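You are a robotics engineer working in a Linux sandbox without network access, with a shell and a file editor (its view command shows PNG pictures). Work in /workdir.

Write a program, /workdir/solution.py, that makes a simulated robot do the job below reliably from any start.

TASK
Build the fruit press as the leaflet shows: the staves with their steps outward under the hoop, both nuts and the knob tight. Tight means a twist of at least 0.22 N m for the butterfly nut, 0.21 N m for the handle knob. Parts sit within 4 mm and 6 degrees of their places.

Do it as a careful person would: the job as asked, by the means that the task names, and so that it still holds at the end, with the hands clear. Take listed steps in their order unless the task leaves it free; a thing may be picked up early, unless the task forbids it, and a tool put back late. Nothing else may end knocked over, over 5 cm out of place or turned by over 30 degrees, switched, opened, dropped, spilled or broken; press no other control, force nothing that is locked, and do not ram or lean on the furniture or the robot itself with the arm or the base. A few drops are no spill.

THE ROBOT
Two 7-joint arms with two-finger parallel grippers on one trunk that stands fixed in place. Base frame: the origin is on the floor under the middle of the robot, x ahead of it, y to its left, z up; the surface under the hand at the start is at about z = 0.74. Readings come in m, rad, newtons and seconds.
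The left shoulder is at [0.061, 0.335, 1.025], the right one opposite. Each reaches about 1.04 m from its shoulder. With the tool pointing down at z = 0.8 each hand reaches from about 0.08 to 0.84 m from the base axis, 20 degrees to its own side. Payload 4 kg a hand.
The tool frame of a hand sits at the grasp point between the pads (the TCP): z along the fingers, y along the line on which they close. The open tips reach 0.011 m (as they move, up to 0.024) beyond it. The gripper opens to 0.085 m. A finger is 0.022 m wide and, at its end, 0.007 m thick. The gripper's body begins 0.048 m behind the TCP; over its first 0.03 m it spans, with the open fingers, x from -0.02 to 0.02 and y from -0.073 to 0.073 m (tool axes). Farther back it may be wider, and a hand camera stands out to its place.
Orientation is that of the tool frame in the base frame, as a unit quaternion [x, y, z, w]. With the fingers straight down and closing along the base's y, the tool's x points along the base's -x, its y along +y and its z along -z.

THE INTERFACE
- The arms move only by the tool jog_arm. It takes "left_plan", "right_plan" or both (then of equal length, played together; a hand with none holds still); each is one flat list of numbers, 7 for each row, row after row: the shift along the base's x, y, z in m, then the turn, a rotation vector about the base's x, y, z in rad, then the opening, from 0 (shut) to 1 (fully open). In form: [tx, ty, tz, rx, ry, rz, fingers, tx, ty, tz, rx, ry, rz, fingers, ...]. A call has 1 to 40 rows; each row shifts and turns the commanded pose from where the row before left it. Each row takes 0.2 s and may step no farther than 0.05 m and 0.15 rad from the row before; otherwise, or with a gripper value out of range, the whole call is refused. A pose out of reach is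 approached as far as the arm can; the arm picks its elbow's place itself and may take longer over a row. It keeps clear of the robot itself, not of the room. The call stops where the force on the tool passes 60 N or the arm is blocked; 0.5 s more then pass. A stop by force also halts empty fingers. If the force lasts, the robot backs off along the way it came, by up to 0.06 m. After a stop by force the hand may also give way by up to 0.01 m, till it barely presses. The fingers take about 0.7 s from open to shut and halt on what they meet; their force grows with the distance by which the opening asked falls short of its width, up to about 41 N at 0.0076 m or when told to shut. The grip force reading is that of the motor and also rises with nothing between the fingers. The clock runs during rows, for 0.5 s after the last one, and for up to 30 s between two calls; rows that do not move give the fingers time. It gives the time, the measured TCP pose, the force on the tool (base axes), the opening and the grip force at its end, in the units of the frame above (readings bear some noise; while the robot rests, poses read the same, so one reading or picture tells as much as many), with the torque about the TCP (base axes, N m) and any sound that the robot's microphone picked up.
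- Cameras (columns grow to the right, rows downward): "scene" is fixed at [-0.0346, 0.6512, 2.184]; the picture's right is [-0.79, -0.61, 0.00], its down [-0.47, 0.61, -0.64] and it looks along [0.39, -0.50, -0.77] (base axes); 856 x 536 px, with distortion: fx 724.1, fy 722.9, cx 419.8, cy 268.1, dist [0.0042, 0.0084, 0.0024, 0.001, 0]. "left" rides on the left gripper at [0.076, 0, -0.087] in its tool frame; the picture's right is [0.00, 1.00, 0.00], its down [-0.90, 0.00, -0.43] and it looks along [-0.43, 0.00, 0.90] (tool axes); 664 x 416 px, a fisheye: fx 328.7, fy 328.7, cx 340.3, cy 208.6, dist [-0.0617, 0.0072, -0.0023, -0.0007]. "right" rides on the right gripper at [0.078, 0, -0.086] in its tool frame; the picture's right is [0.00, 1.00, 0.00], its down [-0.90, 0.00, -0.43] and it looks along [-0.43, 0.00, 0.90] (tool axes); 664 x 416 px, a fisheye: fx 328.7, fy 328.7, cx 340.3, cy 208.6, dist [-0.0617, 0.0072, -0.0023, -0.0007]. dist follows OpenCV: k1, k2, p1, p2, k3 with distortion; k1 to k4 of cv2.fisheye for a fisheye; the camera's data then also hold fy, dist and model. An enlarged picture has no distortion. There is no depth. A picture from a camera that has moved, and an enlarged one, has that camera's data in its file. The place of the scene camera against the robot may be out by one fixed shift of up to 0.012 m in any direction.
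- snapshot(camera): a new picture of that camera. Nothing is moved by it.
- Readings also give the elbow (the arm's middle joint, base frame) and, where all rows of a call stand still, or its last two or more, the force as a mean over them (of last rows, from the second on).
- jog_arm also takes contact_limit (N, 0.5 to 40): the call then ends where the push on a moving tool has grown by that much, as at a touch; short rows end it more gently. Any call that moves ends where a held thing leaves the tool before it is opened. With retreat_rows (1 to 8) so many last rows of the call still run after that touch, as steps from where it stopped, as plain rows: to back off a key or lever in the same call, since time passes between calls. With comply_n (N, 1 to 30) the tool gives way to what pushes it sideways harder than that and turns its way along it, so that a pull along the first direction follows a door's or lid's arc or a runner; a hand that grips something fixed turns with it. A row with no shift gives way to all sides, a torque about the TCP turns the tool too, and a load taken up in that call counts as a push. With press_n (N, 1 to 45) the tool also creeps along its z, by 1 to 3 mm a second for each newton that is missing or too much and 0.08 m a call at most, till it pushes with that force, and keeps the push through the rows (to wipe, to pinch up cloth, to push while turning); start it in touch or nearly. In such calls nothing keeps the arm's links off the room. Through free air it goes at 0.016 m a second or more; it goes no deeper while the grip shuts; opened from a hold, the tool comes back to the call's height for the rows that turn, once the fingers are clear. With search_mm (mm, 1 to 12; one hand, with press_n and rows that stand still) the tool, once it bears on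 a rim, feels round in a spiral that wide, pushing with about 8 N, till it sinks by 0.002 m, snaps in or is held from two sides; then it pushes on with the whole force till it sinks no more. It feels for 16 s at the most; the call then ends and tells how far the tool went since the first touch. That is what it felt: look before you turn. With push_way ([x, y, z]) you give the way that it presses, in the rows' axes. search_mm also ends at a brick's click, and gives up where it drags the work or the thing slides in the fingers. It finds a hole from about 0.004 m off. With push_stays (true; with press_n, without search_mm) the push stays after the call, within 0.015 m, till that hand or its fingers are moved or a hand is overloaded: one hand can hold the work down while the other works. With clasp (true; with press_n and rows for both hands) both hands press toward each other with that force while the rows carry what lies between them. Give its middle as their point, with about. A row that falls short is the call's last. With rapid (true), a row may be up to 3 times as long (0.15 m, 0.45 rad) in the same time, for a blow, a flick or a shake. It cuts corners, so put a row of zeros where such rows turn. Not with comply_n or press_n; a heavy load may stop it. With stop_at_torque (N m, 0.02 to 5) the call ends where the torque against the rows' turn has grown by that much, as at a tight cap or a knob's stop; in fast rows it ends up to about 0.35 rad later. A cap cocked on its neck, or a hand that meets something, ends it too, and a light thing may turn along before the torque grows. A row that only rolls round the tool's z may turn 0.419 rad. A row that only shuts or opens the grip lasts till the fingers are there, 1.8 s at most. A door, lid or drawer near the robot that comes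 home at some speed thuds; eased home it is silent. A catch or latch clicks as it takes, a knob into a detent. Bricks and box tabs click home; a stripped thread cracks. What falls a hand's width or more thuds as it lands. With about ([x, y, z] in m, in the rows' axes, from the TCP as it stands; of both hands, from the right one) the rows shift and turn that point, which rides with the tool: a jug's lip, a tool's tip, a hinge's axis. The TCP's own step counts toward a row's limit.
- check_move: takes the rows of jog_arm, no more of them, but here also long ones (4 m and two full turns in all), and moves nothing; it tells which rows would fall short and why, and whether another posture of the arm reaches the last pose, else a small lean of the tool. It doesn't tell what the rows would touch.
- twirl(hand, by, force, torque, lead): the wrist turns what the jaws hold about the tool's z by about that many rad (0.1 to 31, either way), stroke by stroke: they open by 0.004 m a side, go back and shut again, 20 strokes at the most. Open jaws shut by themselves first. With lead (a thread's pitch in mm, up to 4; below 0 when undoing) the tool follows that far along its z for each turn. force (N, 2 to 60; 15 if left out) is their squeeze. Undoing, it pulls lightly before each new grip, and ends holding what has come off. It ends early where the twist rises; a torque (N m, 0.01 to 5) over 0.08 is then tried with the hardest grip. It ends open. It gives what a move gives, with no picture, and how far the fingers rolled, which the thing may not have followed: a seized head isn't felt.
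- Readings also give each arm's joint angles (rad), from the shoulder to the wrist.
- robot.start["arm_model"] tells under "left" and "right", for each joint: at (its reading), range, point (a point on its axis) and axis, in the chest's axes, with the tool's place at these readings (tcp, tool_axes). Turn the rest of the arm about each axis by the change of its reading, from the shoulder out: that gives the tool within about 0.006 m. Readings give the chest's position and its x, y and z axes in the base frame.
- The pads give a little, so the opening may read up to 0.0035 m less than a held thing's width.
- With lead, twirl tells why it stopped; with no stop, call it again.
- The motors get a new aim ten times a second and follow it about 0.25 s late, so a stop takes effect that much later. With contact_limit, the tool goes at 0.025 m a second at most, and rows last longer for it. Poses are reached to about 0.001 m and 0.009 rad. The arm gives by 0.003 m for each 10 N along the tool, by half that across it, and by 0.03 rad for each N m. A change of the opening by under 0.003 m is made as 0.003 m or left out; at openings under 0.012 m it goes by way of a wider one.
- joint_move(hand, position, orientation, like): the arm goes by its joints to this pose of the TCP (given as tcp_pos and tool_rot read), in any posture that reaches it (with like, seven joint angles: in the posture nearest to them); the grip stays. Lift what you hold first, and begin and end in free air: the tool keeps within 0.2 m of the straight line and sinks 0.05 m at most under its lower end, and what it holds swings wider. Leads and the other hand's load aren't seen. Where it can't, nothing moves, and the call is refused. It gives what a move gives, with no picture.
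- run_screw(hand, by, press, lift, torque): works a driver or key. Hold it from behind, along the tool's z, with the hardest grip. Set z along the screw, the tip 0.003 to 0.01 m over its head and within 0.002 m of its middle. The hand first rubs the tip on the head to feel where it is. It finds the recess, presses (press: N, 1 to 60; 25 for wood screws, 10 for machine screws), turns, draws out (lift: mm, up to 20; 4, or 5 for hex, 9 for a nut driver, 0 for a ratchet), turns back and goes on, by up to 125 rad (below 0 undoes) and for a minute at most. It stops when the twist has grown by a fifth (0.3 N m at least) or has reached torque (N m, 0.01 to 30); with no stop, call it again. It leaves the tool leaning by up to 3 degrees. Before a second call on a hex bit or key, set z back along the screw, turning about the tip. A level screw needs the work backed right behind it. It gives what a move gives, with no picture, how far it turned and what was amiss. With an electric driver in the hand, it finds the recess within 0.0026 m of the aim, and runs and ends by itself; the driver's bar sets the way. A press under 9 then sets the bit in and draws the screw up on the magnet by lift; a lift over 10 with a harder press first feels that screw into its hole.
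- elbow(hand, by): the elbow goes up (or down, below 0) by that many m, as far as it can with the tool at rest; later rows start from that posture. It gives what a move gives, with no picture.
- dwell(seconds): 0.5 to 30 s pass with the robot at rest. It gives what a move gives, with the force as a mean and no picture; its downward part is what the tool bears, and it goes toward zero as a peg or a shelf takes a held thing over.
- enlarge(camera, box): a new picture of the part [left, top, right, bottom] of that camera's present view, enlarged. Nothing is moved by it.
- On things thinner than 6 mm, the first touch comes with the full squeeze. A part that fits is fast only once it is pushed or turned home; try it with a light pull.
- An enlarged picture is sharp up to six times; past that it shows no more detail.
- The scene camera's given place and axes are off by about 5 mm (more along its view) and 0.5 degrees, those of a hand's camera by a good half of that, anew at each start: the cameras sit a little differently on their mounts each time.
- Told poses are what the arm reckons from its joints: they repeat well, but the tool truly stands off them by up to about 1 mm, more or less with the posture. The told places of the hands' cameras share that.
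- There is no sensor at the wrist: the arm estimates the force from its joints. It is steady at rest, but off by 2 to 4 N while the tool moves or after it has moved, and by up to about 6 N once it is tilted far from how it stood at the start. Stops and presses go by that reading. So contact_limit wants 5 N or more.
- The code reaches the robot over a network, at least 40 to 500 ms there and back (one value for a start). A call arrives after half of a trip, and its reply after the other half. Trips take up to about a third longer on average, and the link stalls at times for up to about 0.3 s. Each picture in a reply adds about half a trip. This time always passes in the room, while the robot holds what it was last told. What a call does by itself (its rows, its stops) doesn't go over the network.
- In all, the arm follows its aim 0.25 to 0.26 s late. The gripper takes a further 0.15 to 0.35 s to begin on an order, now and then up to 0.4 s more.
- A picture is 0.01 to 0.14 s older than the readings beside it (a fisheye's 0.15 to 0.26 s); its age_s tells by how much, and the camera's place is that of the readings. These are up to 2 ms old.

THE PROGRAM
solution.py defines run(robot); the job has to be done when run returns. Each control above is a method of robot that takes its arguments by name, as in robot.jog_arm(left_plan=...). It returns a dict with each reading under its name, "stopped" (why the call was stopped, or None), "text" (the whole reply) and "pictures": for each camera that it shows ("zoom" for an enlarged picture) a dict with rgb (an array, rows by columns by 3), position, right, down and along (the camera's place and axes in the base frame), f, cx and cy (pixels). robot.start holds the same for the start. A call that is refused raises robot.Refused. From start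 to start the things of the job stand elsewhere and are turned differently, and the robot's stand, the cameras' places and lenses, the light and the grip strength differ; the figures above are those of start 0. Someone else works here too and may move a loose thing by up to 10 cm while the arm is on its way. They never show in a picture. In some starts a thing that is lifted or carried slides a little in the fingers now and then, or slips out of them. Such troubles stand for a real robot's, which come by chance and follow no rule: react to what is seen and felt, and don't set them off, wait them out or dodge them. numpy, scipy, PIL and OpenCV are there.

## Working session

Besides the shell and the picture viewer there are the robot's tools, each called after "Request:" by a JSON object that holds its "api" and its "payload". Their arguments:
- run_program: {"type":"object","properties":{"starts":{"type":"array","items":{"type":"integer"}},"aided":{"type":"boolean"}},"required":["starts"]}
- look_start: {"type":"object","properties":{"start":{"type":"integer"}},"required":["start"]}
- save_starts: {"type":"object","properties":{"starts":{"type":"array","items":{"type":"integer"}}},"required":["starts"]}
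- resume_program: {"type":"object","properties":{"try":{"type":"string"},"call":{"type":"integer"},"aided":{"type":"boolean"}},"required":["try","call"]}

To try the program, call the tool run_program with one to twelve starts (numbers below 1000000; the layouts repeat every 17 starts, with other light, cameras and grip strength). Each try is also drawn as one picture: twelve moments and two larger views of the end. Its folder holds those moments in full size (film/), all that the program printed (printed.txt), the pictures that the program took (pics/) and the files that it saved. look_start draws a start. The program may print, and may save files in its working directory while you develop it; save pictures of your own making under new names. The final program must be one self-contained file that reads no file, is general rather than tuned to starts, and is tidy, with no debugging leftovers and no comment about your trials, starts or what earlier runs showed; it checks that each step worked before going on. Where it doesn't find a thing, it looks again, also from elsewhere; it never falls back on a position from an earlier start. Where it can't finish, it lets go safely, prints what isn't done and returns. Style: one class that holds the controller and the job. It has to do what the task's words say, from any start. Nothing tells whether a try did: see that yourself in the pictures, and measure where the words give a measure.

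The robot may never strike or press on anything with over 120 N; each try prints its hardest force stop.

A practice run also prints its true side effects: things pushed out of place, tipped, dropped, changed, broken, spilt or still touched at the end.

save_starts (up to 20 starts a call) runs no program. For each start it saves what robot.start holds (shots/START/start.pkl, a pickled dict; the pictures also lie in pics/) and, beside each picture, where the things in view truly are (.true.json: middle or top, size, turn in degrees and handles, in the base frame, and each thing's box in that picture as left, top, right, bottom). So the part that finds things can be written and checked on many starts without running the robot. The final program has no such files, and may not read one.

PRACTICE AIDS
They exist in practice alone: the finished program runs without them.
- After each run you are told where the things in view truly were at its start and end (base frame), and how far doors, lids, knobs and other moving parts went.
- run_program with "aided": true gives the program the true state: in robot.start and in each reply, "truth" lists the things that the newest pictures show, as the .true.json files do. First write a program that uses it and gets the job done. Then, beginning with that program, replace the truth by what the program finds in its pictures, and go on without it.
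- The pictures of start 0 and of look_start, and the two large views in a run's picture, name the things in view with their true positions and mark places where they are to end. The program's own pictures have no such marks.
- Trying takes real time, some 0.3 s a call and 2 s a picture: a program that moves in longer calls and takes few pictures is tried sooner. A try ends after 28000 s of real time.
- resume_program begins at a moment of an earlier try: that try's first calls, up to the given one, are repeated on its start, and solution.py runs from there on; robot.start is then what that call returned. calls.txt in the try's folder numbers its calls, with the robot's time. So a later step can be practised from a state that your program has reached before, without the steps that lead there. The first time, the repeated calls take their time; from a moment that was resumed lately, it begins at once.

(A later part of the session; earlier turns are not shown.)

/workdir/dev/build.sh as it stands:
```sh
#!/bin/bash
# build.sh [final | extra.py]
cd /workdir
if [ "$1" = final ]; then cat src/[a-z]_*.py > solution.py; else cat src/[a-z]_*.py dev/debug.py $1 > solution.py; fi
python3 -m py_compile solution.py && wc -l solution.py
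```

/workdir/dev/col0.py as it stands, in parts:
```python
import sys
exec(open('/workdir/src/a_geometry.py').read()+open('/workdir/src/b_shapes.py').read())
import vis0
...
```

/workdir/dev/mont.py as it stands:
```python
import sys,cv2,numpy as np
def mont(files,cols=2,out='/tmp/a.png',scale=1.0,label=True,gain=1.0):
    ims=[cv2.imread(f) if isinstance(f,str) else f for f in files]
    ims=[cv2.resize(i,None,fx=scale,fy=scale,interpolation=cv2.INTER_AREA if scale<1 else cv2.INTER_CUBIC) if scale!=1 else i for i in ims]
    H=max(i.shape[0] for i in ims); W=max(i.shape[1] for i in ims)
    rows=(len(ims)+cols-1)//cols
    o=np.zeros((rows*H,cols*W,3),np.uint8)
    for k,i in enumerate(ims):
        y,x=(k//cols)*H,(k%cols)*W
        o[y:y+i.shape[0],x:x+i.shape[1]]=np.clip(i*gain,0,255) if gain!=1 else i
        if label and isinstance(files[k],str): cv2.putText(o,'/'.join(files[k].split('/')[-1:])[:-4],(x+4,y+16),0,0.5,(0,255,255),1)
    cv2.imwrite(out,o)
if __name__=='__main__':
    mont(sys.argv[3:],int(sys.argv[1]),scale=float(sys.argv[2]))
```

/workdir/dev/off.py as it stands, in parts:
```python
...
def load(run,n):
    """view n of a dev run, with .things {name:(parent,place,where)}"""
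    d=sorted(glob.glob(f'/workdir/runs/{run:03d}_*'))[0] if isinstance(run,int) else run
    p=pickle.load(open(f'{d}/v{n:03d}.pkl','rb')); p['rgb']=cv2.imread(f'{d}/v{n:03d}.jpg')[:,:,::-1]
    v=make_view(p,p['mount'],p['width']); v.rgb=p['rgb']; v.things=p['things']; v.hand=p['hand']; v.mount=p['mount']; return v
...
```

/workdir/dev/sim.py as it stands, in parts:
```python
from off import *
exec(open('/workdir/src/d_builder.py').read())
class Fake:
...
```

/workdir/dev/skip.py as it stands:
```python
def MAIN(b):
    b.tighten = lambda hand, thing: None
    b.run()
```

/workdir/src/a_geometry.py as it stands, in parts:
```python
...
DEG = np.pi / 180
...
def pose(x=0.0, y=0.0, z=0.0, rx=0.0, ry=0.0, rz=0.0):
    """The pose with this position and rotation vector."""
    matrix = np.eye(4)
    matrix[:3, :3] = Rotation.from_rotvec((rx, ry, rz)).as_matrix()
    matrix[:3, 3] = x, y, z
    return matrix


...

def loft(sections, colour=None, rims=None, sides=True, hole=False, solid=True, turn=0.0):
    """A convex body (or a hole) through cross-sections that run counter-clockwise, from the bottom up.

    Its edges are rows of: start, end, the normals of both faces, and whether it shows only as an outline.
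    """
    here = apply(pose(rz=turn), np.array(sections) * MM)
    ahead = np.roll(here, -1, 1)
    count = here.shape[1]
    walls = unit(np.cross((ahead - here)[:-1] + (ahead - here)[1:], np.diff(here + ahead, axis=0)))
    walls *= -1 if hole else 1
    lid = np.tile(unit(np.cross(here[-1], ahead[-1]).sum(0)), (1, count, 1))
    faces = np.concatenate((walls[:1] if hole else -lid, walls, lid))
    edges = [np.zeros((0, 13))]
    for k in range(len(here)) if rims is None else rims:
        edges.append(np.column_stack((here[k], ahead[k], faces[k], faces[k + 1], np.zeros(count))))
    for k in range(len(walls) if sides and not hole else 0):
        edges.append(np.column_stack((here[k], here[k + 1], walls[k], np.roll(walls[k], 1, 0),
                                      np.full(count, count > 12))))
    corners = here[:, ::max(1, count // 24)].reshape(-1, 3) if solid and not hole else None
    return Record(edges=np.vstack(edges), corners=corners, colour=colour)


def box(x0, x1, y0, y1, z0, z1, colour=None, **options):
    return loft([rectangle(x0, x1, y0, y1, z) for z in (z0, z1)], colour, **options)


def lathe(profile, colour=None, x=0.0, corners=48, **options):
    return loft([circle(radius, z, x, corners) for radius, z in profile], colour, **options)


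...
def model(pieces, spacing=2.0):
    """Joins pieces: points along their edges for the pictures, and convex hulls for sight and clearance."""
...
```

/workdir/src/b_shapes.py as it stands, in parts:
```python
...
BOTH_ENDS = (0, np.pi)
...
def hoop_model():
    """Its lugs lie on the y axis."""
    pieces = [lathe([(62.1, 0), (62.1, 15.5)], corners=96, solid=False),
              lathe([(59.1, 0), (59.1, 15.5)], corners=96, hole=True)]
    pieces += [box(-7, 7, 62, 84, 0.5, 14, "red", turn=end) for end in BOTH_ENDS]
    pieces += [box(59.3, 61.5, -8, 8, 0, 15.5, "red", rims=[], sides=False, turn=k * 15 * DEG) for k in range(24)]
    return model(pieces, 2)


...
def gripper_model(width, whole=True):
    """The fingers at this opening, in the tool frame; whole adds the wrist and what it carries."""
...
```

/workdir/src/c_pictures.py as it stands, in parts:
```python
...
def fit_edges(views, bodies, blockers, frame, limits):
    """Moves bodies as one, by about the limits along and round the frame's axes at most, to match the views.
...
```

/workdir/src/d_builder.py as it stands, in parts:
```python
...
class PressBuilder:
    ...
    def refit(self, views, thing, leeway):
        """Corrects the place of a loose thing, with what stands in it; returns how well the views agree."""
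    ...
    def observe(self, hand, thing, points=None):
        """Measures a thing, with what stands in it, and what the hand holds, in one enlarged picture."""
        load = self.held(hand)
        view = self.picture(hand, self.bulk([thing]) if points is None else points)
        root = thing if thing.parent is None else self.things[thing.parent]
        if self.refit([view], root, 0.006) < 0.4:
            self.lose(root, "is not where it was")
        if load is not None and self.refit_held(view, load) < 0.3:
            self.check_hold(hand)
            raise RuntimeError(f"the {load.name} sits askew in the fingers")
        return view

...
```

View /tmp/a.png

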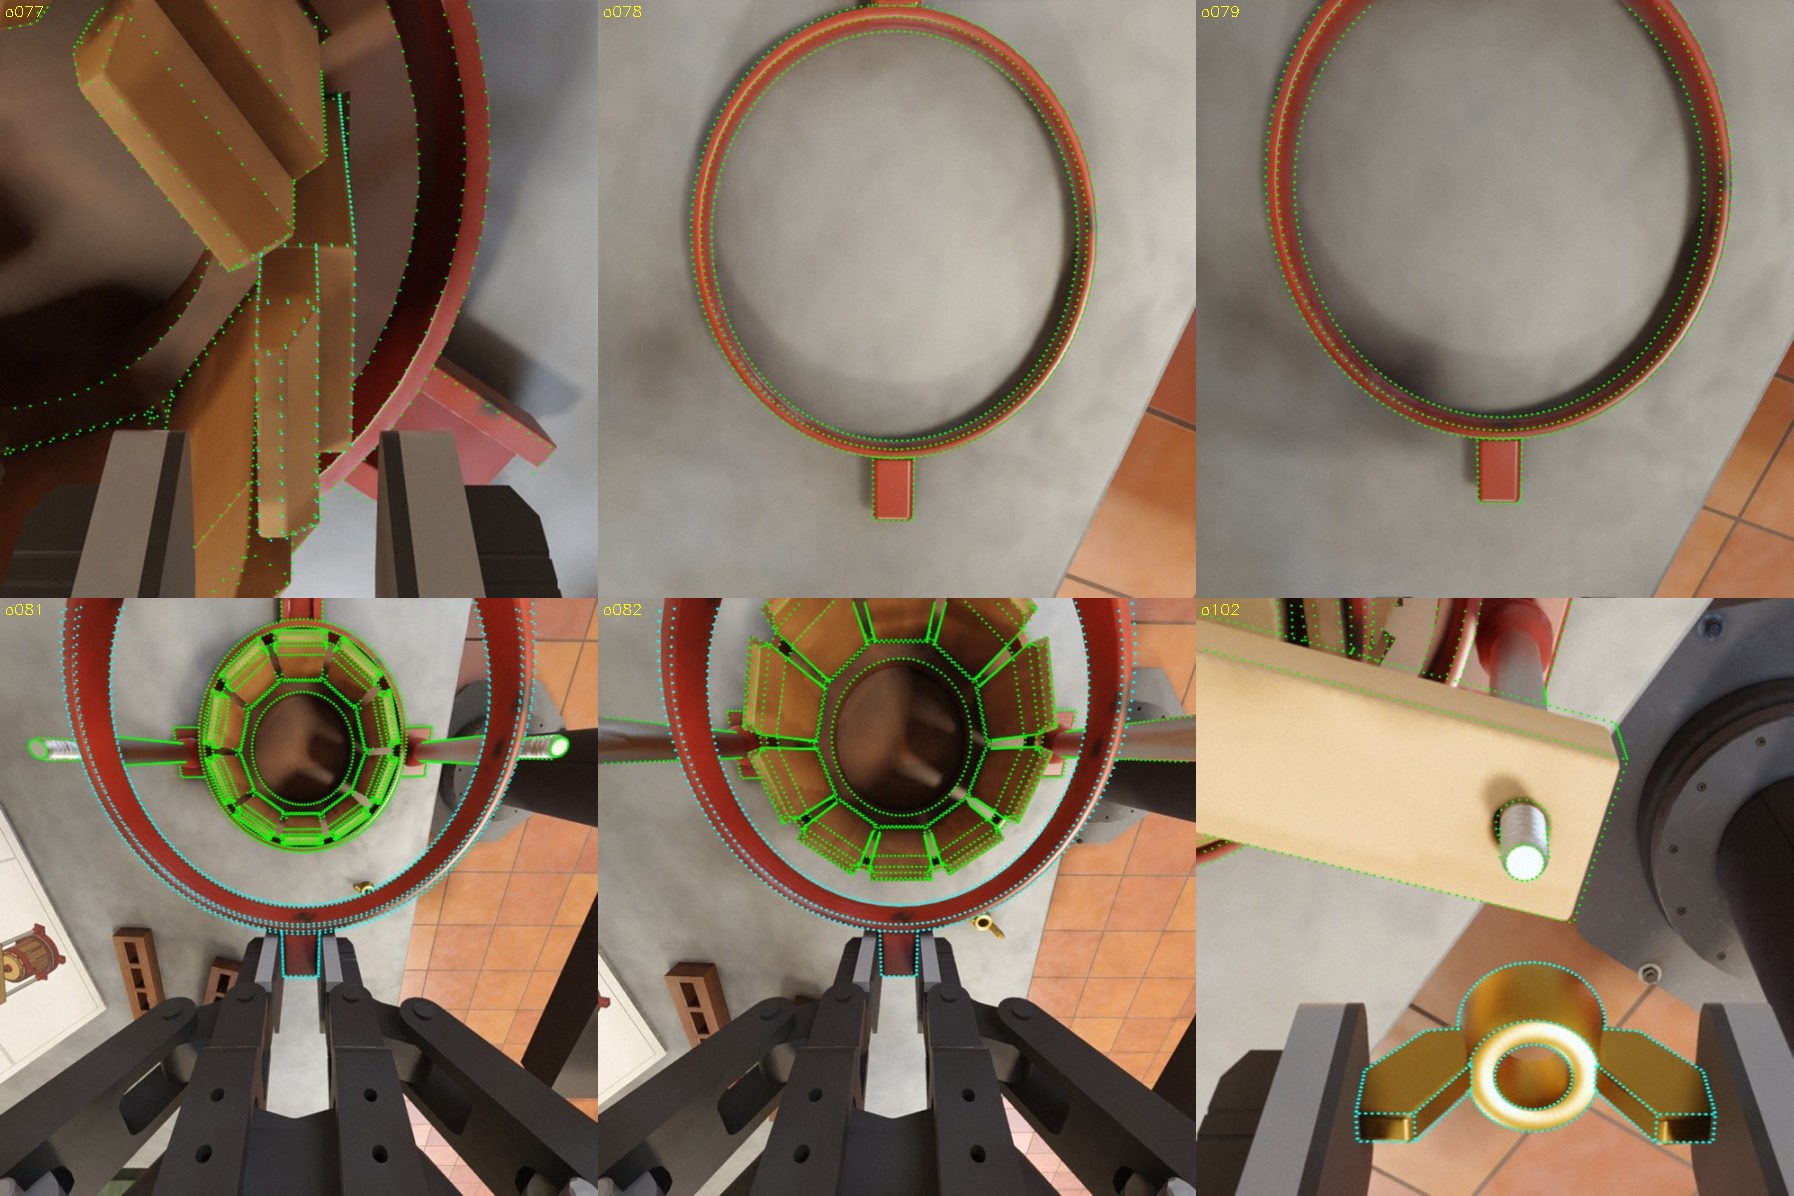

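```bash
cd /workdir && python3 - <<'EOF'
p='src/a_geometry.py'; s=open(p).read()
s=s.replace("hole=False, solid=True, turn=0.0):","hole=False, solid=True, rounded=False, turn=0.0):")
s=s.replace("faces[k], faces[k + 1], np.zeros(count))))","faces[k], faces[k + 1], np.full(count, rounded))))")
open(p,'w').write(s)
EOF
cat > dev/t4.py <<'EOF'
from off import *
import re
V=[]
for d in sorted(glob.glob('/workdir/runs/021_*')):
    for n in sorted({int(m) for m in re.findall(r'v(\d+) fit hoop\+0 ag 0\.[2-9]',open(d+'/log.txt').read())}):
        v=load(d,n)
        if v.things['hoop'][0]!='basin': V.append(v)
print(len(V))
def hoop(ro,ri,z0,z1,lw,l1,lz,rounded=True):
    pieces = [lathe([(ro, z0), (ro, z1)], corners=96, solid=False,rounded=rounded), lathe([(ri, z0), (ri, z1)], corners=96, hole=True,rounded=rounded)]
    pieces += [box(-lw, lw, 62, l1, 0.5, lz, "red", turn=end,rounded=rounded) for end in BOTH_ENDS]
    pieces += [box(ri+.4, ro-.8, -8, 8, z0+.3, z1-.3, "red", rims=[], sides=False, turn=k * 15 * DEG) for k in range(24)]
    return model(pieces, 2)
def score(p,show=False,**k):
    sh=hoop(*p,**k); out=[]
    for v in V:
        par,pl,W=v.things['hoop']
        bl=lambda v:[(gripper_model(v.width,False),v.tool)]
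        fr=W if par is None else v.tool@pose(z=.014)
        m,a=fit_edges([v],[(sh,W)],bl,fr,(.004,.004,.002,.004,.004,.04) if par is None else (.003,.001,.003,.012,.03,.015)); out.append(a)
    if show: print(np.round(out,2))
    return np.mean(out)
p=np.array([62.1,59.1,0,15.5,7,84,14.])
print(score(p,True,rounded=False)); best=score(p,True); print(best)
for st in (.4,.2):
  for i in range(7):
    for sg in (1,-1):
        ok=False
        while True:
            q=p.copy(); q[i]+=sg*st; s=score(q)
            if s>best+.002: p,best,ok=q,s,True
            else: break
        if ok: break
  print(p,best,flush=True)
score(p,True)
EOF
cd dev && time python3 t4.py
```

```text
23
[0.67 0.65 0.72 0.55 0.56 0.65 0.68 0.59 0.52 0.55 0.66 0.65 0.68 0.64 0.59 0.6  0.59 0.59 0.71 0.58 0.57 0.52 0.48]
0.6089130434782608
[0.96 0.96 0.87 0.93 0.79 0.93 0.94 0.79 0.92 0.94 0.9  0.83 0.86 0.83 0.86 0.9  0.92 0.91 0.94 0.83 0.84 0.87 0.86]
0.8854347826086956
[62.1 59.1  0.  15.5  6.6 84.  14. ] 0.9306521739130436
[62.1 59.1  0.  15.5  6.8 83.8 14. ] 0.9407608695652173
[0.9  0.96 0.95 0.98 0.93 0.95 0.95 0.93 0.96 0.96 0.97 0.94 0.89 0.96 0.94 0.9  0.92 0.93 0.95 0.95 0.96 0.92 0.92]
real	0m13.076s
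user	0m25.062s
sys	0m0.511s
```

```bash
cd /workdir && python3 - <<'EOF'
p='src/b_shapes.py'; s=open(p).read()
a=s.index('    pieces = [lathe([(62.1, 0)'); b=s.index('    return model(pieces, 2)\n\n\ndef beam')
s=s[:a]+'''    pieces = [lathe([(62.1, 0), (62.1, 15.5)], corners=96, solid=False, rounded=True),
              lathe([(59.1, 0), (59.1, 15.5)], corners=96, hole=True, rounded=True)]
    pieces += [box(-6.8, 6.8, 62, 83.8, 0.5, 14, "red", rounded=True, turn=end) for end in BOTH_ENDS]
    pieces += [box(59.5, 61.3, -8, 8, 0.3, 15.2, "red", rims=[], sides=False, turn=k * 15 * DEG) for k in range(24)]
'''+s[b:]
open(p,'w').write(s)
p='src/d_builder.py'; s=open(p).read()
s=s.replace("if self.refit([view], root, 0.006) < 0.4:","if self.refit([view], root, 0.006) < 0.33:")
open(p,'w').write(s)
EOF
dev/build.sh dev/skip.py; cd dev; python3 t1.py 2>&1 | tail -12
```

```text
1396 solution.py
Traceback (most recent call last):
  File "/workdir/dev/t1.py", line 24, in <module>
    mont(out[:8],4,scale=.7)
    ~~~~^^^^^^^^^^^^^^^^^^^^
  File "/workdir/dev/mont.py", line 5, in mont
    H=max(i.shape[0] for i in ims); W=max(i.shape[1] for i in ims)
ValueError: max() iterable argument is empty
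```

Request:
{"api": "run_program", "payload": {"starts": [35,36,37,38,39,40,41,43,44,45,46,48]}}

```text
start 35: the program ran to its end; ended at 750 s after 368 calls; force stops 0; side effects: none; picture: runs/022_start35/film.png
truly, at the start (base frame, m): press basin middle [0.677, -0.136, 0.829], turned -8.0 degrees; stave middle [0.614, 0.176, 0.796], turned 94.0 degrees; stave middle [0.617, 0.14, 0.796], turned 94.0 degrees; stave middle [0.619, 0.105, 0.796], turned 94.0 degrees; stave middle [0.621, 0.069, 0.796], turned 94.0 degrees; stave middle [0.624, 0.033, 0.796], turned 94.0 degrees; stave middle [0.713, 0.171, 0.796], turned 113.0 degrees; stave middle [0.727, 0.138, 0.796], turned 113.0 degrees; stave middle [0.741, 0.104, 0.796], turned 113.0 degrees; stave middle [0.755, 0.071, 0.796], turned 113.0 degrees; stave middle [0.769, 0.038, 0.796], turned 113.0 degrees; hoop middle [0.484, 0.174, 0.748], turned -150.0 degrees; press beam middle [0.718, -0.392, 0.796], turned 89.0 degrees; press handle middle [0.502, -0.171, 0.746], turned 82.0 degrees; butterfly nut middle [0.425, -0.342, 0.75], turned 77.0 degrees; butterfly nut middle [0.534, -0.443, 0.75], turned -80.0 degrees
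truly, at the end (base frame, m): press basin middle [0.54, -0.077, 0.829], turned -1.0 degrees; stave middle [0.507, -0.106, 0.8], turned 143.0 degrees; stave middle [0.487, -0.077, 0.8], turned 107.0 degrees; stave middle [0.54, -0.117, 0.8], turned 179.0 degrees; stave middle [0.572, -0.106, 0.8], turned -145.0 degrees; stave middle [0.593, -0.08, 0.8], turned -109.0 degrees; stave middle [0.574, -0.017, 0.8], turned -37.0 degrees; stave middle [0.542, -0.006, 0.8], turned -1.0 degrees; stave middle [0.509, -0.016, 0.8], turned 35.0 degrees; stave middle [0.488, -0.043, 0.8], turned 71.0 degrees; hoop middle [0.541, -0.061, 0.837], turned 179.0 degrees; press beam middle [0.541, -0.061, 0.896], turned 179.0 degrees; press handle middle [0.541, -0.061, 0.935], turned -1.0 degrees; butterfly nut middle [0.443, -0.059, 0.92], turned 120.0 degrees; butterfly nut middle [0.639, -0.063, 0.92], turned -61.0 degrees; handle knob middle [0.541, -0.061, 0.959], turned 149.0 degrees
The press is built.

start 36: the program ran to its end; ended at 700 s after 385 calls; force stops 0; side effects: none; picture: runs/022_start36/film.png
truly, at the start (base frame, m): press basin middle [0.61, -0.085, 0.829], turned 161.0 degrees; stave middle [0.642, 0.247, 0.796], turned 83.0 degrees; stave middle [0.638, 0.211, 0.796], turned 83.0 degrees; stave middle [0.634, 0.175, 0.796], turned 83.0 degrees; stave middle [0.629, 0.14, 0.796], turned 83.0 degrees; stave middle [0.625, 0.104, 0.796], turned 83.0 degrees; stave middle [0.726, 0.242, 0.796], turned 93.0 degrees; stave middle [0.728, 0.206, 0.796], turned 93.0 degrees; stave middle [0.73, 0.17, 0.796], turned 93.0 degrees; stave middle [0.732, 0.134, 0.796], turned 93.0 degrees; stave middle [0.734, 0.098, 0.796], turned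 93.0 degrees; hoop middle [0.496, 0.15, 0.748], turned -93.0 degrees; press beam middle [0.717, -0.399, 0.796], turned -101.0 degrees; press handle middle [0.55, -0.433, 0.746], turned 140.0 degrees; butterfly nut middle [0.435, -0.468, 0.75], turned -147.0 degrees; butterfly nut middle [0.43, -0.113, 0.75], turned 34.0 degrees
truly, at the end (base frame, m): press basin middle [0.551, -0.026, 0.829], turned 167.0 degrees; stave middle [0.501, -0.013, 0.8], turned 60.0 degrees; stave middle [0.526, 0.01, 0.8], turned 23.0 degrees; stave middle [0.604, -0.036, 0.8], turned -85.0 degrees; stave middle [0.561, 0.013, 0.8], turned -13.0 degrees; stave middle [0.59, -0.004, 0.8], turned -49.0 degrees; stave middle [0.596, -0.069, 0.8], turned -121.0 degrees; stave middle [0.57, -0.092, 0.8], turned -157.0 degrees; stave middle [0.493, -0.046, 0.8], turned 95.0 degrees; stave middle [0.536, -0.095, 0.8], turned 168.0 degrees; stave middle [0.507, -0.078, 0.8], turned 131.0 degrees; hoop middle [0.549, -0.041, 0.837], turned 168.0 degrees; press beam middle [0.549, -0.041, 0.896], turned 167.0 degrees; press handle middle [0.549, -0.041, 0.935], turned 167.0 degrees; butterfly nut middle [0.452, -0.02, 0.92], turned -57.0 degrees; butterfly nut middle [0.644, -0.062, 0.92], turned 107.0 degrees
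Setback: the right hand fell short.
Setback: the right hand fell short.
Setback: the right hand fell short.
Setback: the right hand fell short.
The press is built.

start 37: the program ran to its end; ended at 693 s after 365 calls; force stops 0; side effects: none; picture: runs/022_start37/film.png
truly, at the start (base frame, m): press basin middle [0.633, -0.13, 0.829], turned 101.0 degrees; stave middle [0.581, 0.186, 0.796], turned 88.0 degrees; stave middle [0.58, 0.15, 0.796], turned 88.0 degrees; stave middle [0.579, 0.114, 0.796], turned 88.0 degrees; stave middle [0.577, 0.078, 0.796], turned 88.0 degrees; stave middle [0.576, 0.042, 0.796], turned 88.0 degrees; stave middle [0.648, 0.209, 0.796], turned 122.0 degrees; stave middle [0.667, 0.179, 0.796], turned 122.0 degrees; stave middle [0.686, 0.149, 0.796], turned 122.0 degrees; stave middle [0.705, 0.118, 0.796], turned 122.0 degrees; stave middle [0.725, 0.088, 0.796], turned 122.0 degrees; hoop middle [0.444, 0.144, 0.748], turned -90.0 degrees; press beam middle [0.603, -0.445, 0.796], turned 102.0 degrees; press handle middle [0.438, -0.482, 0.746], turned 22.0 degrees; butterfly nut middle [0.434, -0.402, 0.75], turned -76.0 degrees; butterfly nut middle [0.373, -0.085, 0.75], turned -63.0 degrees
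truly, at the end (base frame, m): press basin middle [0.508, -0.069, 0.829], turned 105.0 degrees; stave middle [0.491, -0.129, 0.8], turned 177.0 degrees; stave middle [0.442, -0.054, 0.8], turned 70.0 degrees; stave middle [0.463, -0.027, 0.8], turned 33.0 degrees; stave middle [0.547, -0.059, 0.8], turned -75.0 degrees; stave middle [0.496, -0.018, 0.8], turned -3.0 degrees; stave middle [0.524, -0.12, 0.8], turned -147.0 degrees; stave middle [0.545, -0.093, 0.8], turned -111.0 degrees; stave middle [0.528, -0.03, 0.8], turned -39.0 degrees; stave middle [0.44, -0.088, 0.8], turned 106.0 degrees; stave middle [0.459, -0.117, 0.8], turned 141.0 degrees; hoop middle [0.494, -0.073, 0.837], turned -75.0 degrees; press beam middle [0.493, -0.073, 0.896], turned -74.0 degrees; press handle middle [0.493, -0.073, 0.935], turned 106.0 degrees; butterfly nut middle [0.519, -0.168, 0.92], turned -74.0 degrees; butterfly nut middle [0.467, 0.021, 0.92], turned 46.0 degrees
Setback: the nut 1 is not where it was.
The press is built.

start 38: the program ran to its end; ended at 665 s after 347 calls; force stops 0; side effects: none; picture: runs/022_start38/film.png
truly, at the start (base frame, m): press basin middle [0.611, 0.045, 0.829], turned -1.0 degrees; stave middle [0.561, 0.411, 0.796], turned 90.0 degrees; stave middle [0.562, 0.375, 0.796], turned 90.0 degrees; stave middle [0.562, 0.339, 0.796], turned 90.0 degrees; stave middle [0.562, 0.303, 0.796], turned 90.0 degrees; stave middle [0.562, 0.267, 0.796], turned 90.0 degrees; stave middle [0.655, 0.353, 0.796], turned 128.0 degrees; stave middle [0.678, 0.325, 0.796], turned 128.0 degrees; stave middle [0.7, 0.297, 0.796], turned 128.0 degrees; stave middle [0.722, 0.269, 0.796], turned 128.0 degrees; stave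 middle [0.745, 0.24, 0.796], turned 128.0 degrees; hoop middle [0.443, 0.286, 0.748], turned -20.0 degrees; press beam middle [0.621, -0.237, 0.796], turned -80.0 degrees; press handle middle [0.827, -0.183, 0.746], turned 125.0 degrees; butterfly nut middle [0.478, -0.401, 0.75], turned 39.0 degrees; butterfly nut middle [0.477, -0.099, 0.75], turned -151.0 degrees
truly, at the end (base frame, m): press basin middle [0.499, 0.043, 0.829], turned -9.0 degrees; stave middle [0.462, 0.019, 0.8], turned 135.0 degrees; stave middle [0.493, 0.004, 0.8], turned 171.0 degrees; stave middle [0.447, 0.05, 0.8], turned 99.0 degrees; stave middle [0.527, 0.009, 0.8], turned -153.0 degrees; stave middle [0.551, 0.033, 0.8], turned -117.0 degrees; stave middle [0.476, 0.108, 0.8], turned 27.0 degrees; stave middle [0.556, 0.068, 0.8], turned -81.0 degrees; stave middle [0.541, 0.098, 0.8], turned -45.0 degrees; stave middle [0.51, 0.114, 0.8], turned -9.0 degrees; stave middle [0.452, 0.084, 0.8], turned 63.0 degrees; hoop middle [0.502, 0.059, 0.837], turned -9.0 degrees; press beam middle [0.501, 0.058, 0.896], turned -9.0 degrees; press handle middle [0.501, 0.058, 0.935], turned 171.0 degrees; butterfly nut middle [0.405, 0.074, 0.92], turned 141.0 degrees; butterfly nut middle [0.598, 0.043, 0.92], turned -113.0 degrees
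The press is built.

start 39: the program ran to its end; ended at 696 s after 331 calls; force stops 0; side effects: none; picture: runs/022_start39/film.png
truly, at the start (base frame, m): press basin middle [0.514, 0.08, 0.829], turned 177.0 degrees; stave middle [0.576, 0.418, 0.796], turned 93.0 degrees; stave middle [0.577, 0.382, 0.796], turned 93.0 degrees; stave middle [0.579, 0.346, 0.796], turned 93.0 degrees; stave middle [0.581, 0.31, 0.796], turned 93.0 degrees; stave middle [0.582, 0.274, 0.796], turned 93.0 degrees; stave middle [0.693, 0.357, 0.796], turned 83.0 degrees; stave middle [0.689, 0.321, 0.796], turned 83.0 degrees; stave middle [0.685, 0.285, 0.796], turned 83.0 degrees; stave middle [0.68, 0.25, 0.796], turned 83.0 degrees; stave middle [0.676, 0.214, 0.796], turned 83.0 degrees; hoop middle [0.424, 0.345, 0.748], turned -43.0 degrees; press beam middle [0.695, -0.204, 0.796], turned -80.0 degrees; press handle middle [0.515, -0.225, 0.746], turned 93.0 degrees; butterfly nut middle [0.41, -0.323, 0.75], turned 52.0 degrees; butterfly nut middle [0.458, -0.134, 0.75], turned 122.0 degrees
truly, at the end (base frame, m): press basin middle [0.511, 0.08, 0.829], turned 179.0 degrees; stave middle [0.509, 0.01, 0.8], turned 178.0 degrees; stave middle [0.542, 0.019, 0.8], turned -145.0 degrees; stave middle [0.564, 0.081, 0.8], turned -74.0 degrees; stave middle [0.545, 0.109, 0.8], turned -37.0 degrees; stave middle [0.563, 0.046, 0.8], turned -110.0 degrees; stave middle [0.477, 0.021, 0.8], turned 143.0 degrees; stave middle [0.458, 0.049, 0.8], turned 106.0 degrees; stave middle [0.458, 0.083, 0.8], turned 70.0 degrees; stave middle [0.479, 0.111, 0.8], turned 35.0 degrees; hoop middle [0.511, 0.066, 0.837], turned -2.0 degrees; press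 beam middle [0.511, 0.066, 0.896], turned 179.0 degrees; press handle middle [0.511, 0.066, 0.935], turned -2.0 degrees; butterfly nut middle [0.413, 0.067, 0.92], turned 132.0 degrees; butterfly nut middle [0.609, 0.062, 0.92], turned 58.0 degrees; handle knob middle [0.511, 0.066, 0.959], turned 88.0 degrees
The press is built.

start 40: the program ran to its end; ended at 649 s after 366 calls; force stops 0; side effects: none; picture: runs/022_start40/film.png
truly, at the start (base frame, m): press basin middle [0.652, -0.012, 0.829], turned 166.0 degrees; stave middle [0.638, 0.301, 0.796], turned 86.0 degrees; stave middle [0.636, 0.265, 0.796], turned 86.0 degrees; stave middle [0.633, 0.229, 0.796], turned 86.0 degrees; stave middle [0.63, 0.193, 0.796], turned 86.0 degrees; stave middle [0.628, 0.157, 0.796], turned 86.0 degrees; stave middle [0.765, 0.306, 0.796], turned 82.0 degrees; stave middle [0.76, 0.27, 0.796], turned 82.0 degrees; stave middle [0.755, 0.234, 0.796], turned 82.0 degrees; stave middle [0.75, 0.199, 0.796], turned 82.0 degrees; stave middle [0.745, 0.163, 0.796], turned 82.0 degrees; hoop middle [0.518, 0.277, 0.748], turned -171.0 degrees; press beam middle [0.663, -0.281, 0.796], turned 81.0 degrees; press handle middle [0.465, -0.266, 0.746], turned 77.0 degrees; butterfly nut middle [0.522, -0.195, 0.75], turned -82.0 degrees; butterfly nut middle [0.542, -0.436, 0.75], turned 115.0 degrees
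truly, at the end (base frame, m): press basin middle [0.574, -0.008, 0.829], turned 160.0 degrees; stave middle [0.525, 0.012, 0.8], turned 52.0 degrees; stave middle [0.624, -0.024, 0.8], turned -92.0 degrees; stave middle [0.554, 0.031, 0.8], turned 16.0 degrees; stave middle [0.615, 0.008, 0.8], turned -56.0 degrees; stave middle [0.588, 0.03, 0.8], turned -20.0 degrees; stave middle [0.549, -0.075, 0.8], turned 160.0 degrees; stave middle [0.513, -0.02, 0.8], turned 88.0 degrees; stave middle [0.612, -0.057, 0.8], turned -128.0 degrees; stave middle [0.583, -0.076, 0.8], turned -164.0 degrees; stave middle [0.523, -0.054, 0.8], turned 124.0 degrees; hoop middle [0.568, -0.023, 0.837], turned 160.0 degrees; press beam middle [0.568, -0.022, 0.896], turned -21.0 degrees; press handle middle [0.569, -0.022, 0.935], turned -20.0 degrees; butterfly nut middle [0.661, -0.056, 0.92], turned -65.0 degrees; butterfly nut middle [0.477, 0.011, 0.92], turned 129.0 degrees
Setback: the fingers missed the hoop.
The press is built.

start 41: the program ran to its end; ended at 669 s after 350 calls; force stops 0; side effects: none; picture: runs/022_start41/film.png
truly, at the start (base frame, m): press basin middle [0.577, -0.015, 0.829], turned -93.0 degrees; stave middle [0.62, 0.311, 0.796], turned 95.0 degrees; stave middle [0.622, 0.275, 0.796], turned 95.0 degrees; stave middle [0.625, 0.24, 0.796], turned 95.0 degrees; stave middle [0.628, 0.204, 0.796], turned 95.0 degrees; stave middle [0.631, 0.168, 0.796], turned 95.0 degrees; stave middle [0.72, 0.292, 0.796], turned 81.0 degrees; stave middle [0.714, 0.257, 0.796], turned 81.0 degrees; stave middle [0.708, 0.221, 0.796], turned 81.0 degrees; stave middle [0.703, 0.186, 0.796], turned 81.0 degrees; stave middle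 [0.697, 0.15, 0.796], turned 81.0 degrees; hoop middle [0.507, 0.219, 0.748], turned 171.0 degrees; press beam middle [0.751, -0.341, 0.796], turned -77.0 degrees; press handle middle [0.573, -0.223, 0.746], turned -110.0 degrees; butterfly nut middle [0.437, -0.164, 0.75], turned -68.0 degrees; butterfly nut middle [0.564, -0.324, 0.75], turned 166.0 degrees
truly, at the end (base frame, m): press basin middle [0.544, -0.022, 0.829], turned -92.0 degrees; stave middle [0.516, 0.012, 0.8], turned 52.0 degrees; stave middle [0.606, 0.008, 0.8], turned -57.0 degrees; stave middle [0.545, 0.031, 0.8], turned 16.0 degrees; stave middle [0.579, 0.029, 0.8], turned -21.0 degrees; stave middle [0.603, -0.057, 0.8], turned -128.0 degrees; stave middle [0.575, -0.076, 0.8], turned -164.0 degrees; stave middle [0.514, -0.054, 0.8], turned 123.0 degrees; stave middle [0.541, -0.075, 0.8], turned 160.0 degrees; stave middle [0.504, -0.021, 0.8], turned 88.0 degrees; hoop middle [0.56, -0.023, 0.837], turned 88.0 degrees; press beam middle [0.559, -0.022, 0.896], turned -92.0 degrees; press handle middle [0.559, -0.022, 0.935], turned 87.0 degrees; butterfly nut middle [0.564, 0.075, 0.92], turned -47.0 degrees; butterfly nut middle [0.556, -0.121, 0.92], turned 117.0 degrees; handle knob middle [0.559, -0.022, 0.959], turned -93.0 degrees
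The press is built.

start 43: the program ran to its end; ended at 594 s after 333 calls; force stops 0; side effects: none; picture: runs/022_start43/film.png
truly, at the start (base frame, m): press basin middle [0.489, -0.012, 0.829], turned -98.0 degrees; stave middle [0.529, 0.337, 0.796], turned 91.0 degrees; stave middle [0.529, 0.301, 0.796], turned 91.0 degrees; stave middle [0.53, 0.265, 0.796], turned 91.0 degrees; stave middle [0.531, 0.229, 0.796], turned 91.0 degrees; stave middle [0.532, 0.193, 0.796], turned 91.0 degrees; stave middle [0.701, 0.324, 0.796], turned 78.0 degrees; stave middle [0.694, 0.289, 0.796], turned 78.0 degrees; stave middle [0.686, 0.254, 0.796], turned 78.0 degrees; stave middle [0.679, 0.219, 0.796], turned 78.0 degrees; stave middle [0.671, 0.184, 0.796], turned 78.0 degrees; hoop middle [0.413, 0.252, 0.748], turned 169.0 degrees; press beam middle [0.728, -0.322, 0.796], turned -149.0 degrees; press handle middle [0.665, -0.022, 0.746], turned -119.0 degrees; butterfly nut middle [0.481, -0.255, 0.75], turned -37.0 degrees; butterfly nut middle [0.447, -0.197, 0.75], turned -146.0 degrees
truly, at the end (base frame, m): press basin middle [0.489, -0.012, 0.829], turned -98.0 degrees; stave middle [0.455, -0.04, 0.8], turned 118.0 degrees; stave middle [0.495, 0.04, 0.8], turned 10.0 degrees; stave middle [0.553, 0.012, 0.8], turned -62.0 degrees; stave middle [0.464, 0.025, 0.8], turned 46.0 degrees; stave middle [0.528, 0.035, 0.8], turned -26.0 degrees; stave middle [0.513, -0.069, 0.8], turned -170.0 degrees; stave middle [0.48, -0.064, 0.8], turned 154.0 degrees; stave middle [0.544, -0.053, 0.8], turned -134.0 degrees; stave middle [0.559, -0.022, 0.8], turned -98.0 degrees; stave middle [0.449, -0.006, 0.8], turned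 82.0 degrees; hoop middle [0.505, -0.013, 0.837], turned 82.0 degrees; press beam middle [0.504, -0.014, 0.896], turned -98.0 degrees; press handle middle [0.504, -0.014, 0.935], turned -98.0 degrees; butterfly nut middle [0.518, 0.083, 0.92], turned -53.0 degrees; butterfly nut middle [0.49, -0.111, 0.92], turned -144.0 degrees
The press is built.

start 44: the program ran to its end; ended at 552 s after 343 calls; force stops 0; side effects: none; picture: runs/022_start44/film.png
truly, at the start (base frame, m): press basin middle [0.636, -0.042, 0.829], turned -42.0 degrees; stave middle [0.575, 0.373, 0.796], turned 90.0 degrees; stave middle [0.575, 0.337, 0.796], turned 90.0 degrees; stave middle [0.575, 0.301, 0.796], turned 90.0 degrees; stave middle [0.575, 0.265, 0.796], turned 90.0 degrees; stave middle [0.574, 0.229, 0.796], turned 90.0 degrees; stave middle [0.744, 0.34, 0.796], turned 65.0 degrees; stave middle [0.729, 0.307, 0.796], turned 65.0 degrees; stave middle [0.714, 0.274, 0.796], turned 65.0 degrees; stave middle [0.699, 0.242, 0.796], turned 65.0 degrees; stave middle [0.683, 0.209, 0.796], turned 65.0 degrees; hoop middle [0.454, 0.349, 0.748], turned 163.0 degrees; press beam middle [0.809, -0.333, 0.796], turned 24.0 degrees; press handle middle [0.65, -0.337, 0.746], turned 94.0 degrees; butterfly nut middle [0.417, -0.047, 0.75], turned 57.0 degrees; butterfly nut middle [0.41, -0.275, 0.75], turned -159.0 degrees
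truly, at the end (base frame, m): press basin middle [0.572, -0.011, 0.829], turned -49.0 degrees; stave middle [0.536, 0.027, 0.8], turned 59.0 degrees; stave middle [0.631, -0.03, 0.8], turned -121.0 degrees; stave middle [0.639, 0.003, 0.8], turned -85.0 degrees; stave middle [0.562, 0.05, 0.8], turned 23.0 degrees; stave middle [0.625, 0.035, 0.8], turned -49.0 degrees; stave middle [0.542, -0.038, 0.8], turned 131.0 degrees; stave middle [0.571, -0.055, 0.8], turned 167.0 degrees; stave middle [0.528, -0.006, 0.8], turned 95.0 degrees; stave middle [0.605, -0.052, 0.8], turned -157.0 degrees; hoop middle [0.584, -0.001, 0.837], turned 131.0 degrees; press beam middle [0.583, -0.001, 0.896], turned 131.0 degrees; press handle middle [0.583, -0.001, 0.935], turned 130.0 degrees; butterfly nut middle [0.648, -0.075, 0.92], turned 116.0 degrees; butterfly nut middle [0.519, 0.073, 0.92], turned -49.0 degrees; handle knob middle [0.583, -0.001, 0.959], turned 10.0 degrees
The press is built.

start 45: the program ran to its end; ended at 706 s after 342 calls; force stops 0; side effects: none; picture: runs/022_start45/film.png
truly, at the start (base frame, m): press basin middle [0.627, -0.104, 0.829], turned 94.0 degrees; stave middle [0.567, 0.21, 0.796], turned 93.0 degrees; stave middle [0.569, 0.174, 0.796], turned 93.0 degrees; stave middle [0.57, 0.138, 0.796], turned 93.0 degrees; stave middle [0.572, 0.102, 0.796], turned 93.0 degrees; stave middle [0.574, 0.066, 0.796], turned 93.0 degrees; stave middle [0.689, 0.272, 0.796], turned 73.0 degrees; stave middle [0.678, 0.238, 0.796], turned 73.0 degrees; stave middle [0.668, 0.203, 0.796], turned 73.0 degrees; stave middle [0.658, 0.169, 0.796], turned 73.0 degrees; stave middle [0.648, 0.134, 0.796], turned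 73.0 degrees; hoop middle [0.432, 0.207, 0.748], turned -82.0 degrees; press beam middle [0.547, -0.454, 0.796], turned 57.0 degrees; press handle middle [0.423, -0.244, 0.746], turned 88.0 degrees; butterfly nut middle [0.38, -0.148, 0.75], turned 168.0 degrees; butterfly nut middle [0.738, -0.333, 0.75], turned -96.0 degrees
truly, at the end (base frame, m): press basin middle [0.494, -0.07, 0.829], turned 93.0 degrees; stave middle [0.498, -0.123, 0.8], turned -159.0 degrees; stave middle [0.493, -0.018, 0.8], turned -15.0 degrees; stave middle [0.522, -0.036, 0.8], turned -51.0 degrees; stave middle [0.525, -0.101, 0.8], turned -123.0 degrees; stave middle [0.573, 0.066, 0.796], turned 92.0 degrees; stave middle [0.435, -0.106, 0.8], turned 129.0 degrees; stave middle [0.464, -0.125, 0.8], turned 165.0 degrees; stave middle [0.422, -0.074, 0.8], turned 93.0 degrees; stave middle [0.432, -0.041, 0.8], turned 57.0 degrees; stave middle [0.458, -0.019, 0.8], turned 21.0 degrees; hoop middle [0.432, 0.207, 0.748], turned -82.0 degrees; press beam middle [0.547, -0.454, 0.796], turned 57.0 degrees; press handle middle [0.423, -0.244, 0.746], turned 88.0 degrees; butterfly nut middle [0.38, -0.148, 0.75], turned 168.0 degrees; butterfly nut middle [0.738, -0.333, 0.75], turned -96.0 degrees
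Setback: the stave 1 left the fingers.
Setback: no stave was found.
Setback: the stave 1 is not where it was.
Setback: no stave was found.
Setback: the stave 1 is not where it was.
Setback: no stave was found.
Setback: the fingers missed the stave 1.
Setback: no stave was found.
Not done: the five staves on the spout's side, the hoop, the beam, the butterfly nuts, the handle, the knob.

start 46: the program ran to its end; ended at 787 s after 370 calls; force stops 0; side effects: none; picture: runs/022_start46/film.png
truly, at the start (base frame, m): press basin middle [0.629, 0.022, 0.829], turned 3.0 degrees; stave middle [0.584, 0.376, 0.796], turned 84.0 degrees; stave middle [0.58, 0.34, 0.796], turned 84.0 degrees; stave middle [0.577, 0.305, 0.796], turned 84.0 degrees; stave middle [0.573, 0.269, 0.796], turned 84.0 degrees; stave middle [0.569, 0.233, 0.796], turned 84.0 degrees; stave middle [0.649, 0.419, 0.796], turned 92.0 degrees; stave middle [0.651, 0.383, 0.796], turned 92.0 degrees; stave middle [0.652, 0.347, 0.796], turned 92.0 degrees; stave middle [0.653, 0.311, 0.796], turned 92.0 degrees; stave middle [0.654, 0.275, 0.796], turned 92.0 degrees; hoop middle [0.422, 0.339, 0.748], turned 134.0 degrees; press beam middle [0.648, -0.247, 0.796], turned -94.0 degrees; press handle middle [0.513, -0.333, 0.746], turned 104.0 degrees; butterfly nut middle [0.405, 0.119, 0.75], turned 96.0 degrees; butterfly nut middle [0.477, -0.138, 0.75], turned -90.0 degrees
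truly, at the end (base frame, m): press basin middle [0.539, -0.015, 0.829], turned -3.0 degrees; stave middle [0.487, 0.02, 0.8], turned 69.0 degrees; stave middle [0.505, -0.043, 0.8], turned 141.0 degrees; stave middle [0.569, -0.046, 0.8], turned -147.0 degrees; stave middle [0.509, 0.047, 0.8], turned 33.0 degrees; stave middle [0.543, 0.056, 0.8], turned -3.0 degrees; stave middle [0.486, -0.014, 0.8], turned 105.0 degrees; stave middle [0.536, -0.055, 0.8], turned 177.0 degrees; stave middle [0.591, -0.02, 0.8], turned -111.0 degrees; stave middle [0.593, 0.015, 0.8], turned -75.0 degrees; stave middle [0.574, 0.043, 0.8], turned -39.0 degrees; hoop middle [0.539, 0.001, 0.837], turned 177.0 degrees; press beam middle [0.539, 0.0, 0.896], turned 177.0 degrees; press handle middle [0.539, 0.001, 0.935], turned 177.0 degrees; butterfly nut middle [0.442, 0.005, 0.92], turned 42.0 degrees; butterfly nut middle [0.637, -0.005, 0.92], turned -63.0 degrees
Setback: the knob is not where it was.
The press is built.

start 48: the program ran to its end; ended at 720 s after 344 calls; force stops 0; side effects: none; picture: runs/022_start48/film.png
truly, at the start (base frame, m): press basin middle [0.446, -0.074, 0.829], turned 128.0 degrees; stave middle [0.516, 0.259, 0.796], turned 68.0 degrees; stave middle [0.502, 0.225, 0.796], turned 68.0 degrees; stave middle [0.488, 0.192, 0.796], turned 68.0 degrees; stave middle [0.475, 0.159, 0.796], turned 68.0 degrees; stave middle [0.461, 0.125, 0.796], turned 68.0 degrees; stave middle [0.595, 0.284, 0.796], turned 90.0 degrees; stave middle [0.595, 0.248, 0.796], turned 90.0 degrees; stave middle [0.595, 0.212, 0.796], turned 90.0 degrees; stave middle [0.595, 0.176, 0.796], turned 90.0 degrees; stave middle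 [0.594, 0.14, 0.796], turned 90.0 degrees; hoop middle [0.714, 0.006, 0.748], turned -169.0 degrees; press beam middle [0.717, -0.305, 0.796], turned 98.0 degrees; press handle middle [0.541, -0.369, 0.746], turned -65.0 degrees; butterfly nut middle [0.394, -0.311, 0.75], turned 158.0 degrees; butterfly nut middle [0.635, -0.149, 0.75], turned -12.0 degrees
truly, at the end (base frame, m): press basin middle [0.446, -0.074, 0.829], turned 128.0 degrees; stave middle [0.391, -0.117, 0.8], turned 128.0 degrees; stave middle [0.379, -0.085, 0.8], turned 92.0 degrees; stave middle [0.416, -0.032, 0.8], turned 20.0 degrees; stave middle [0.48, -0.115, 0.8], turned -124.0 degrees; stave middle [0.49, -0.082, 0.8], turned -88.0 degrees; stave middle [0.419, -0.137, 0.8], turned 164.0 degrees; stave middle [0.453, -0.136, 0.8], turned -160.0 degrees; stave middle [0.388, -0.052, 0.8], turned 55.0 degrees; stave middle [0.45, -0.031, 0.8], turned -16.0 degrees; stave middle [0.478, -0.05, 0.8], turned -52.0 degrees; hoop middle [0.435, -0.085, 0.837], turned -52.0 degrees; press beam middle [0.434, -0.083, 0.896], turned 128.0 degrees; press handle middle [0.435, -0.083, 0.935], turned -52.0 degrees; butterfly nut middle [0.374, -0.006, 0.92], turned 143.0 degrees; butterfly nut middle [0.494, -0.161, 0.92], turned -68.0 degrees
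The press is built.
```

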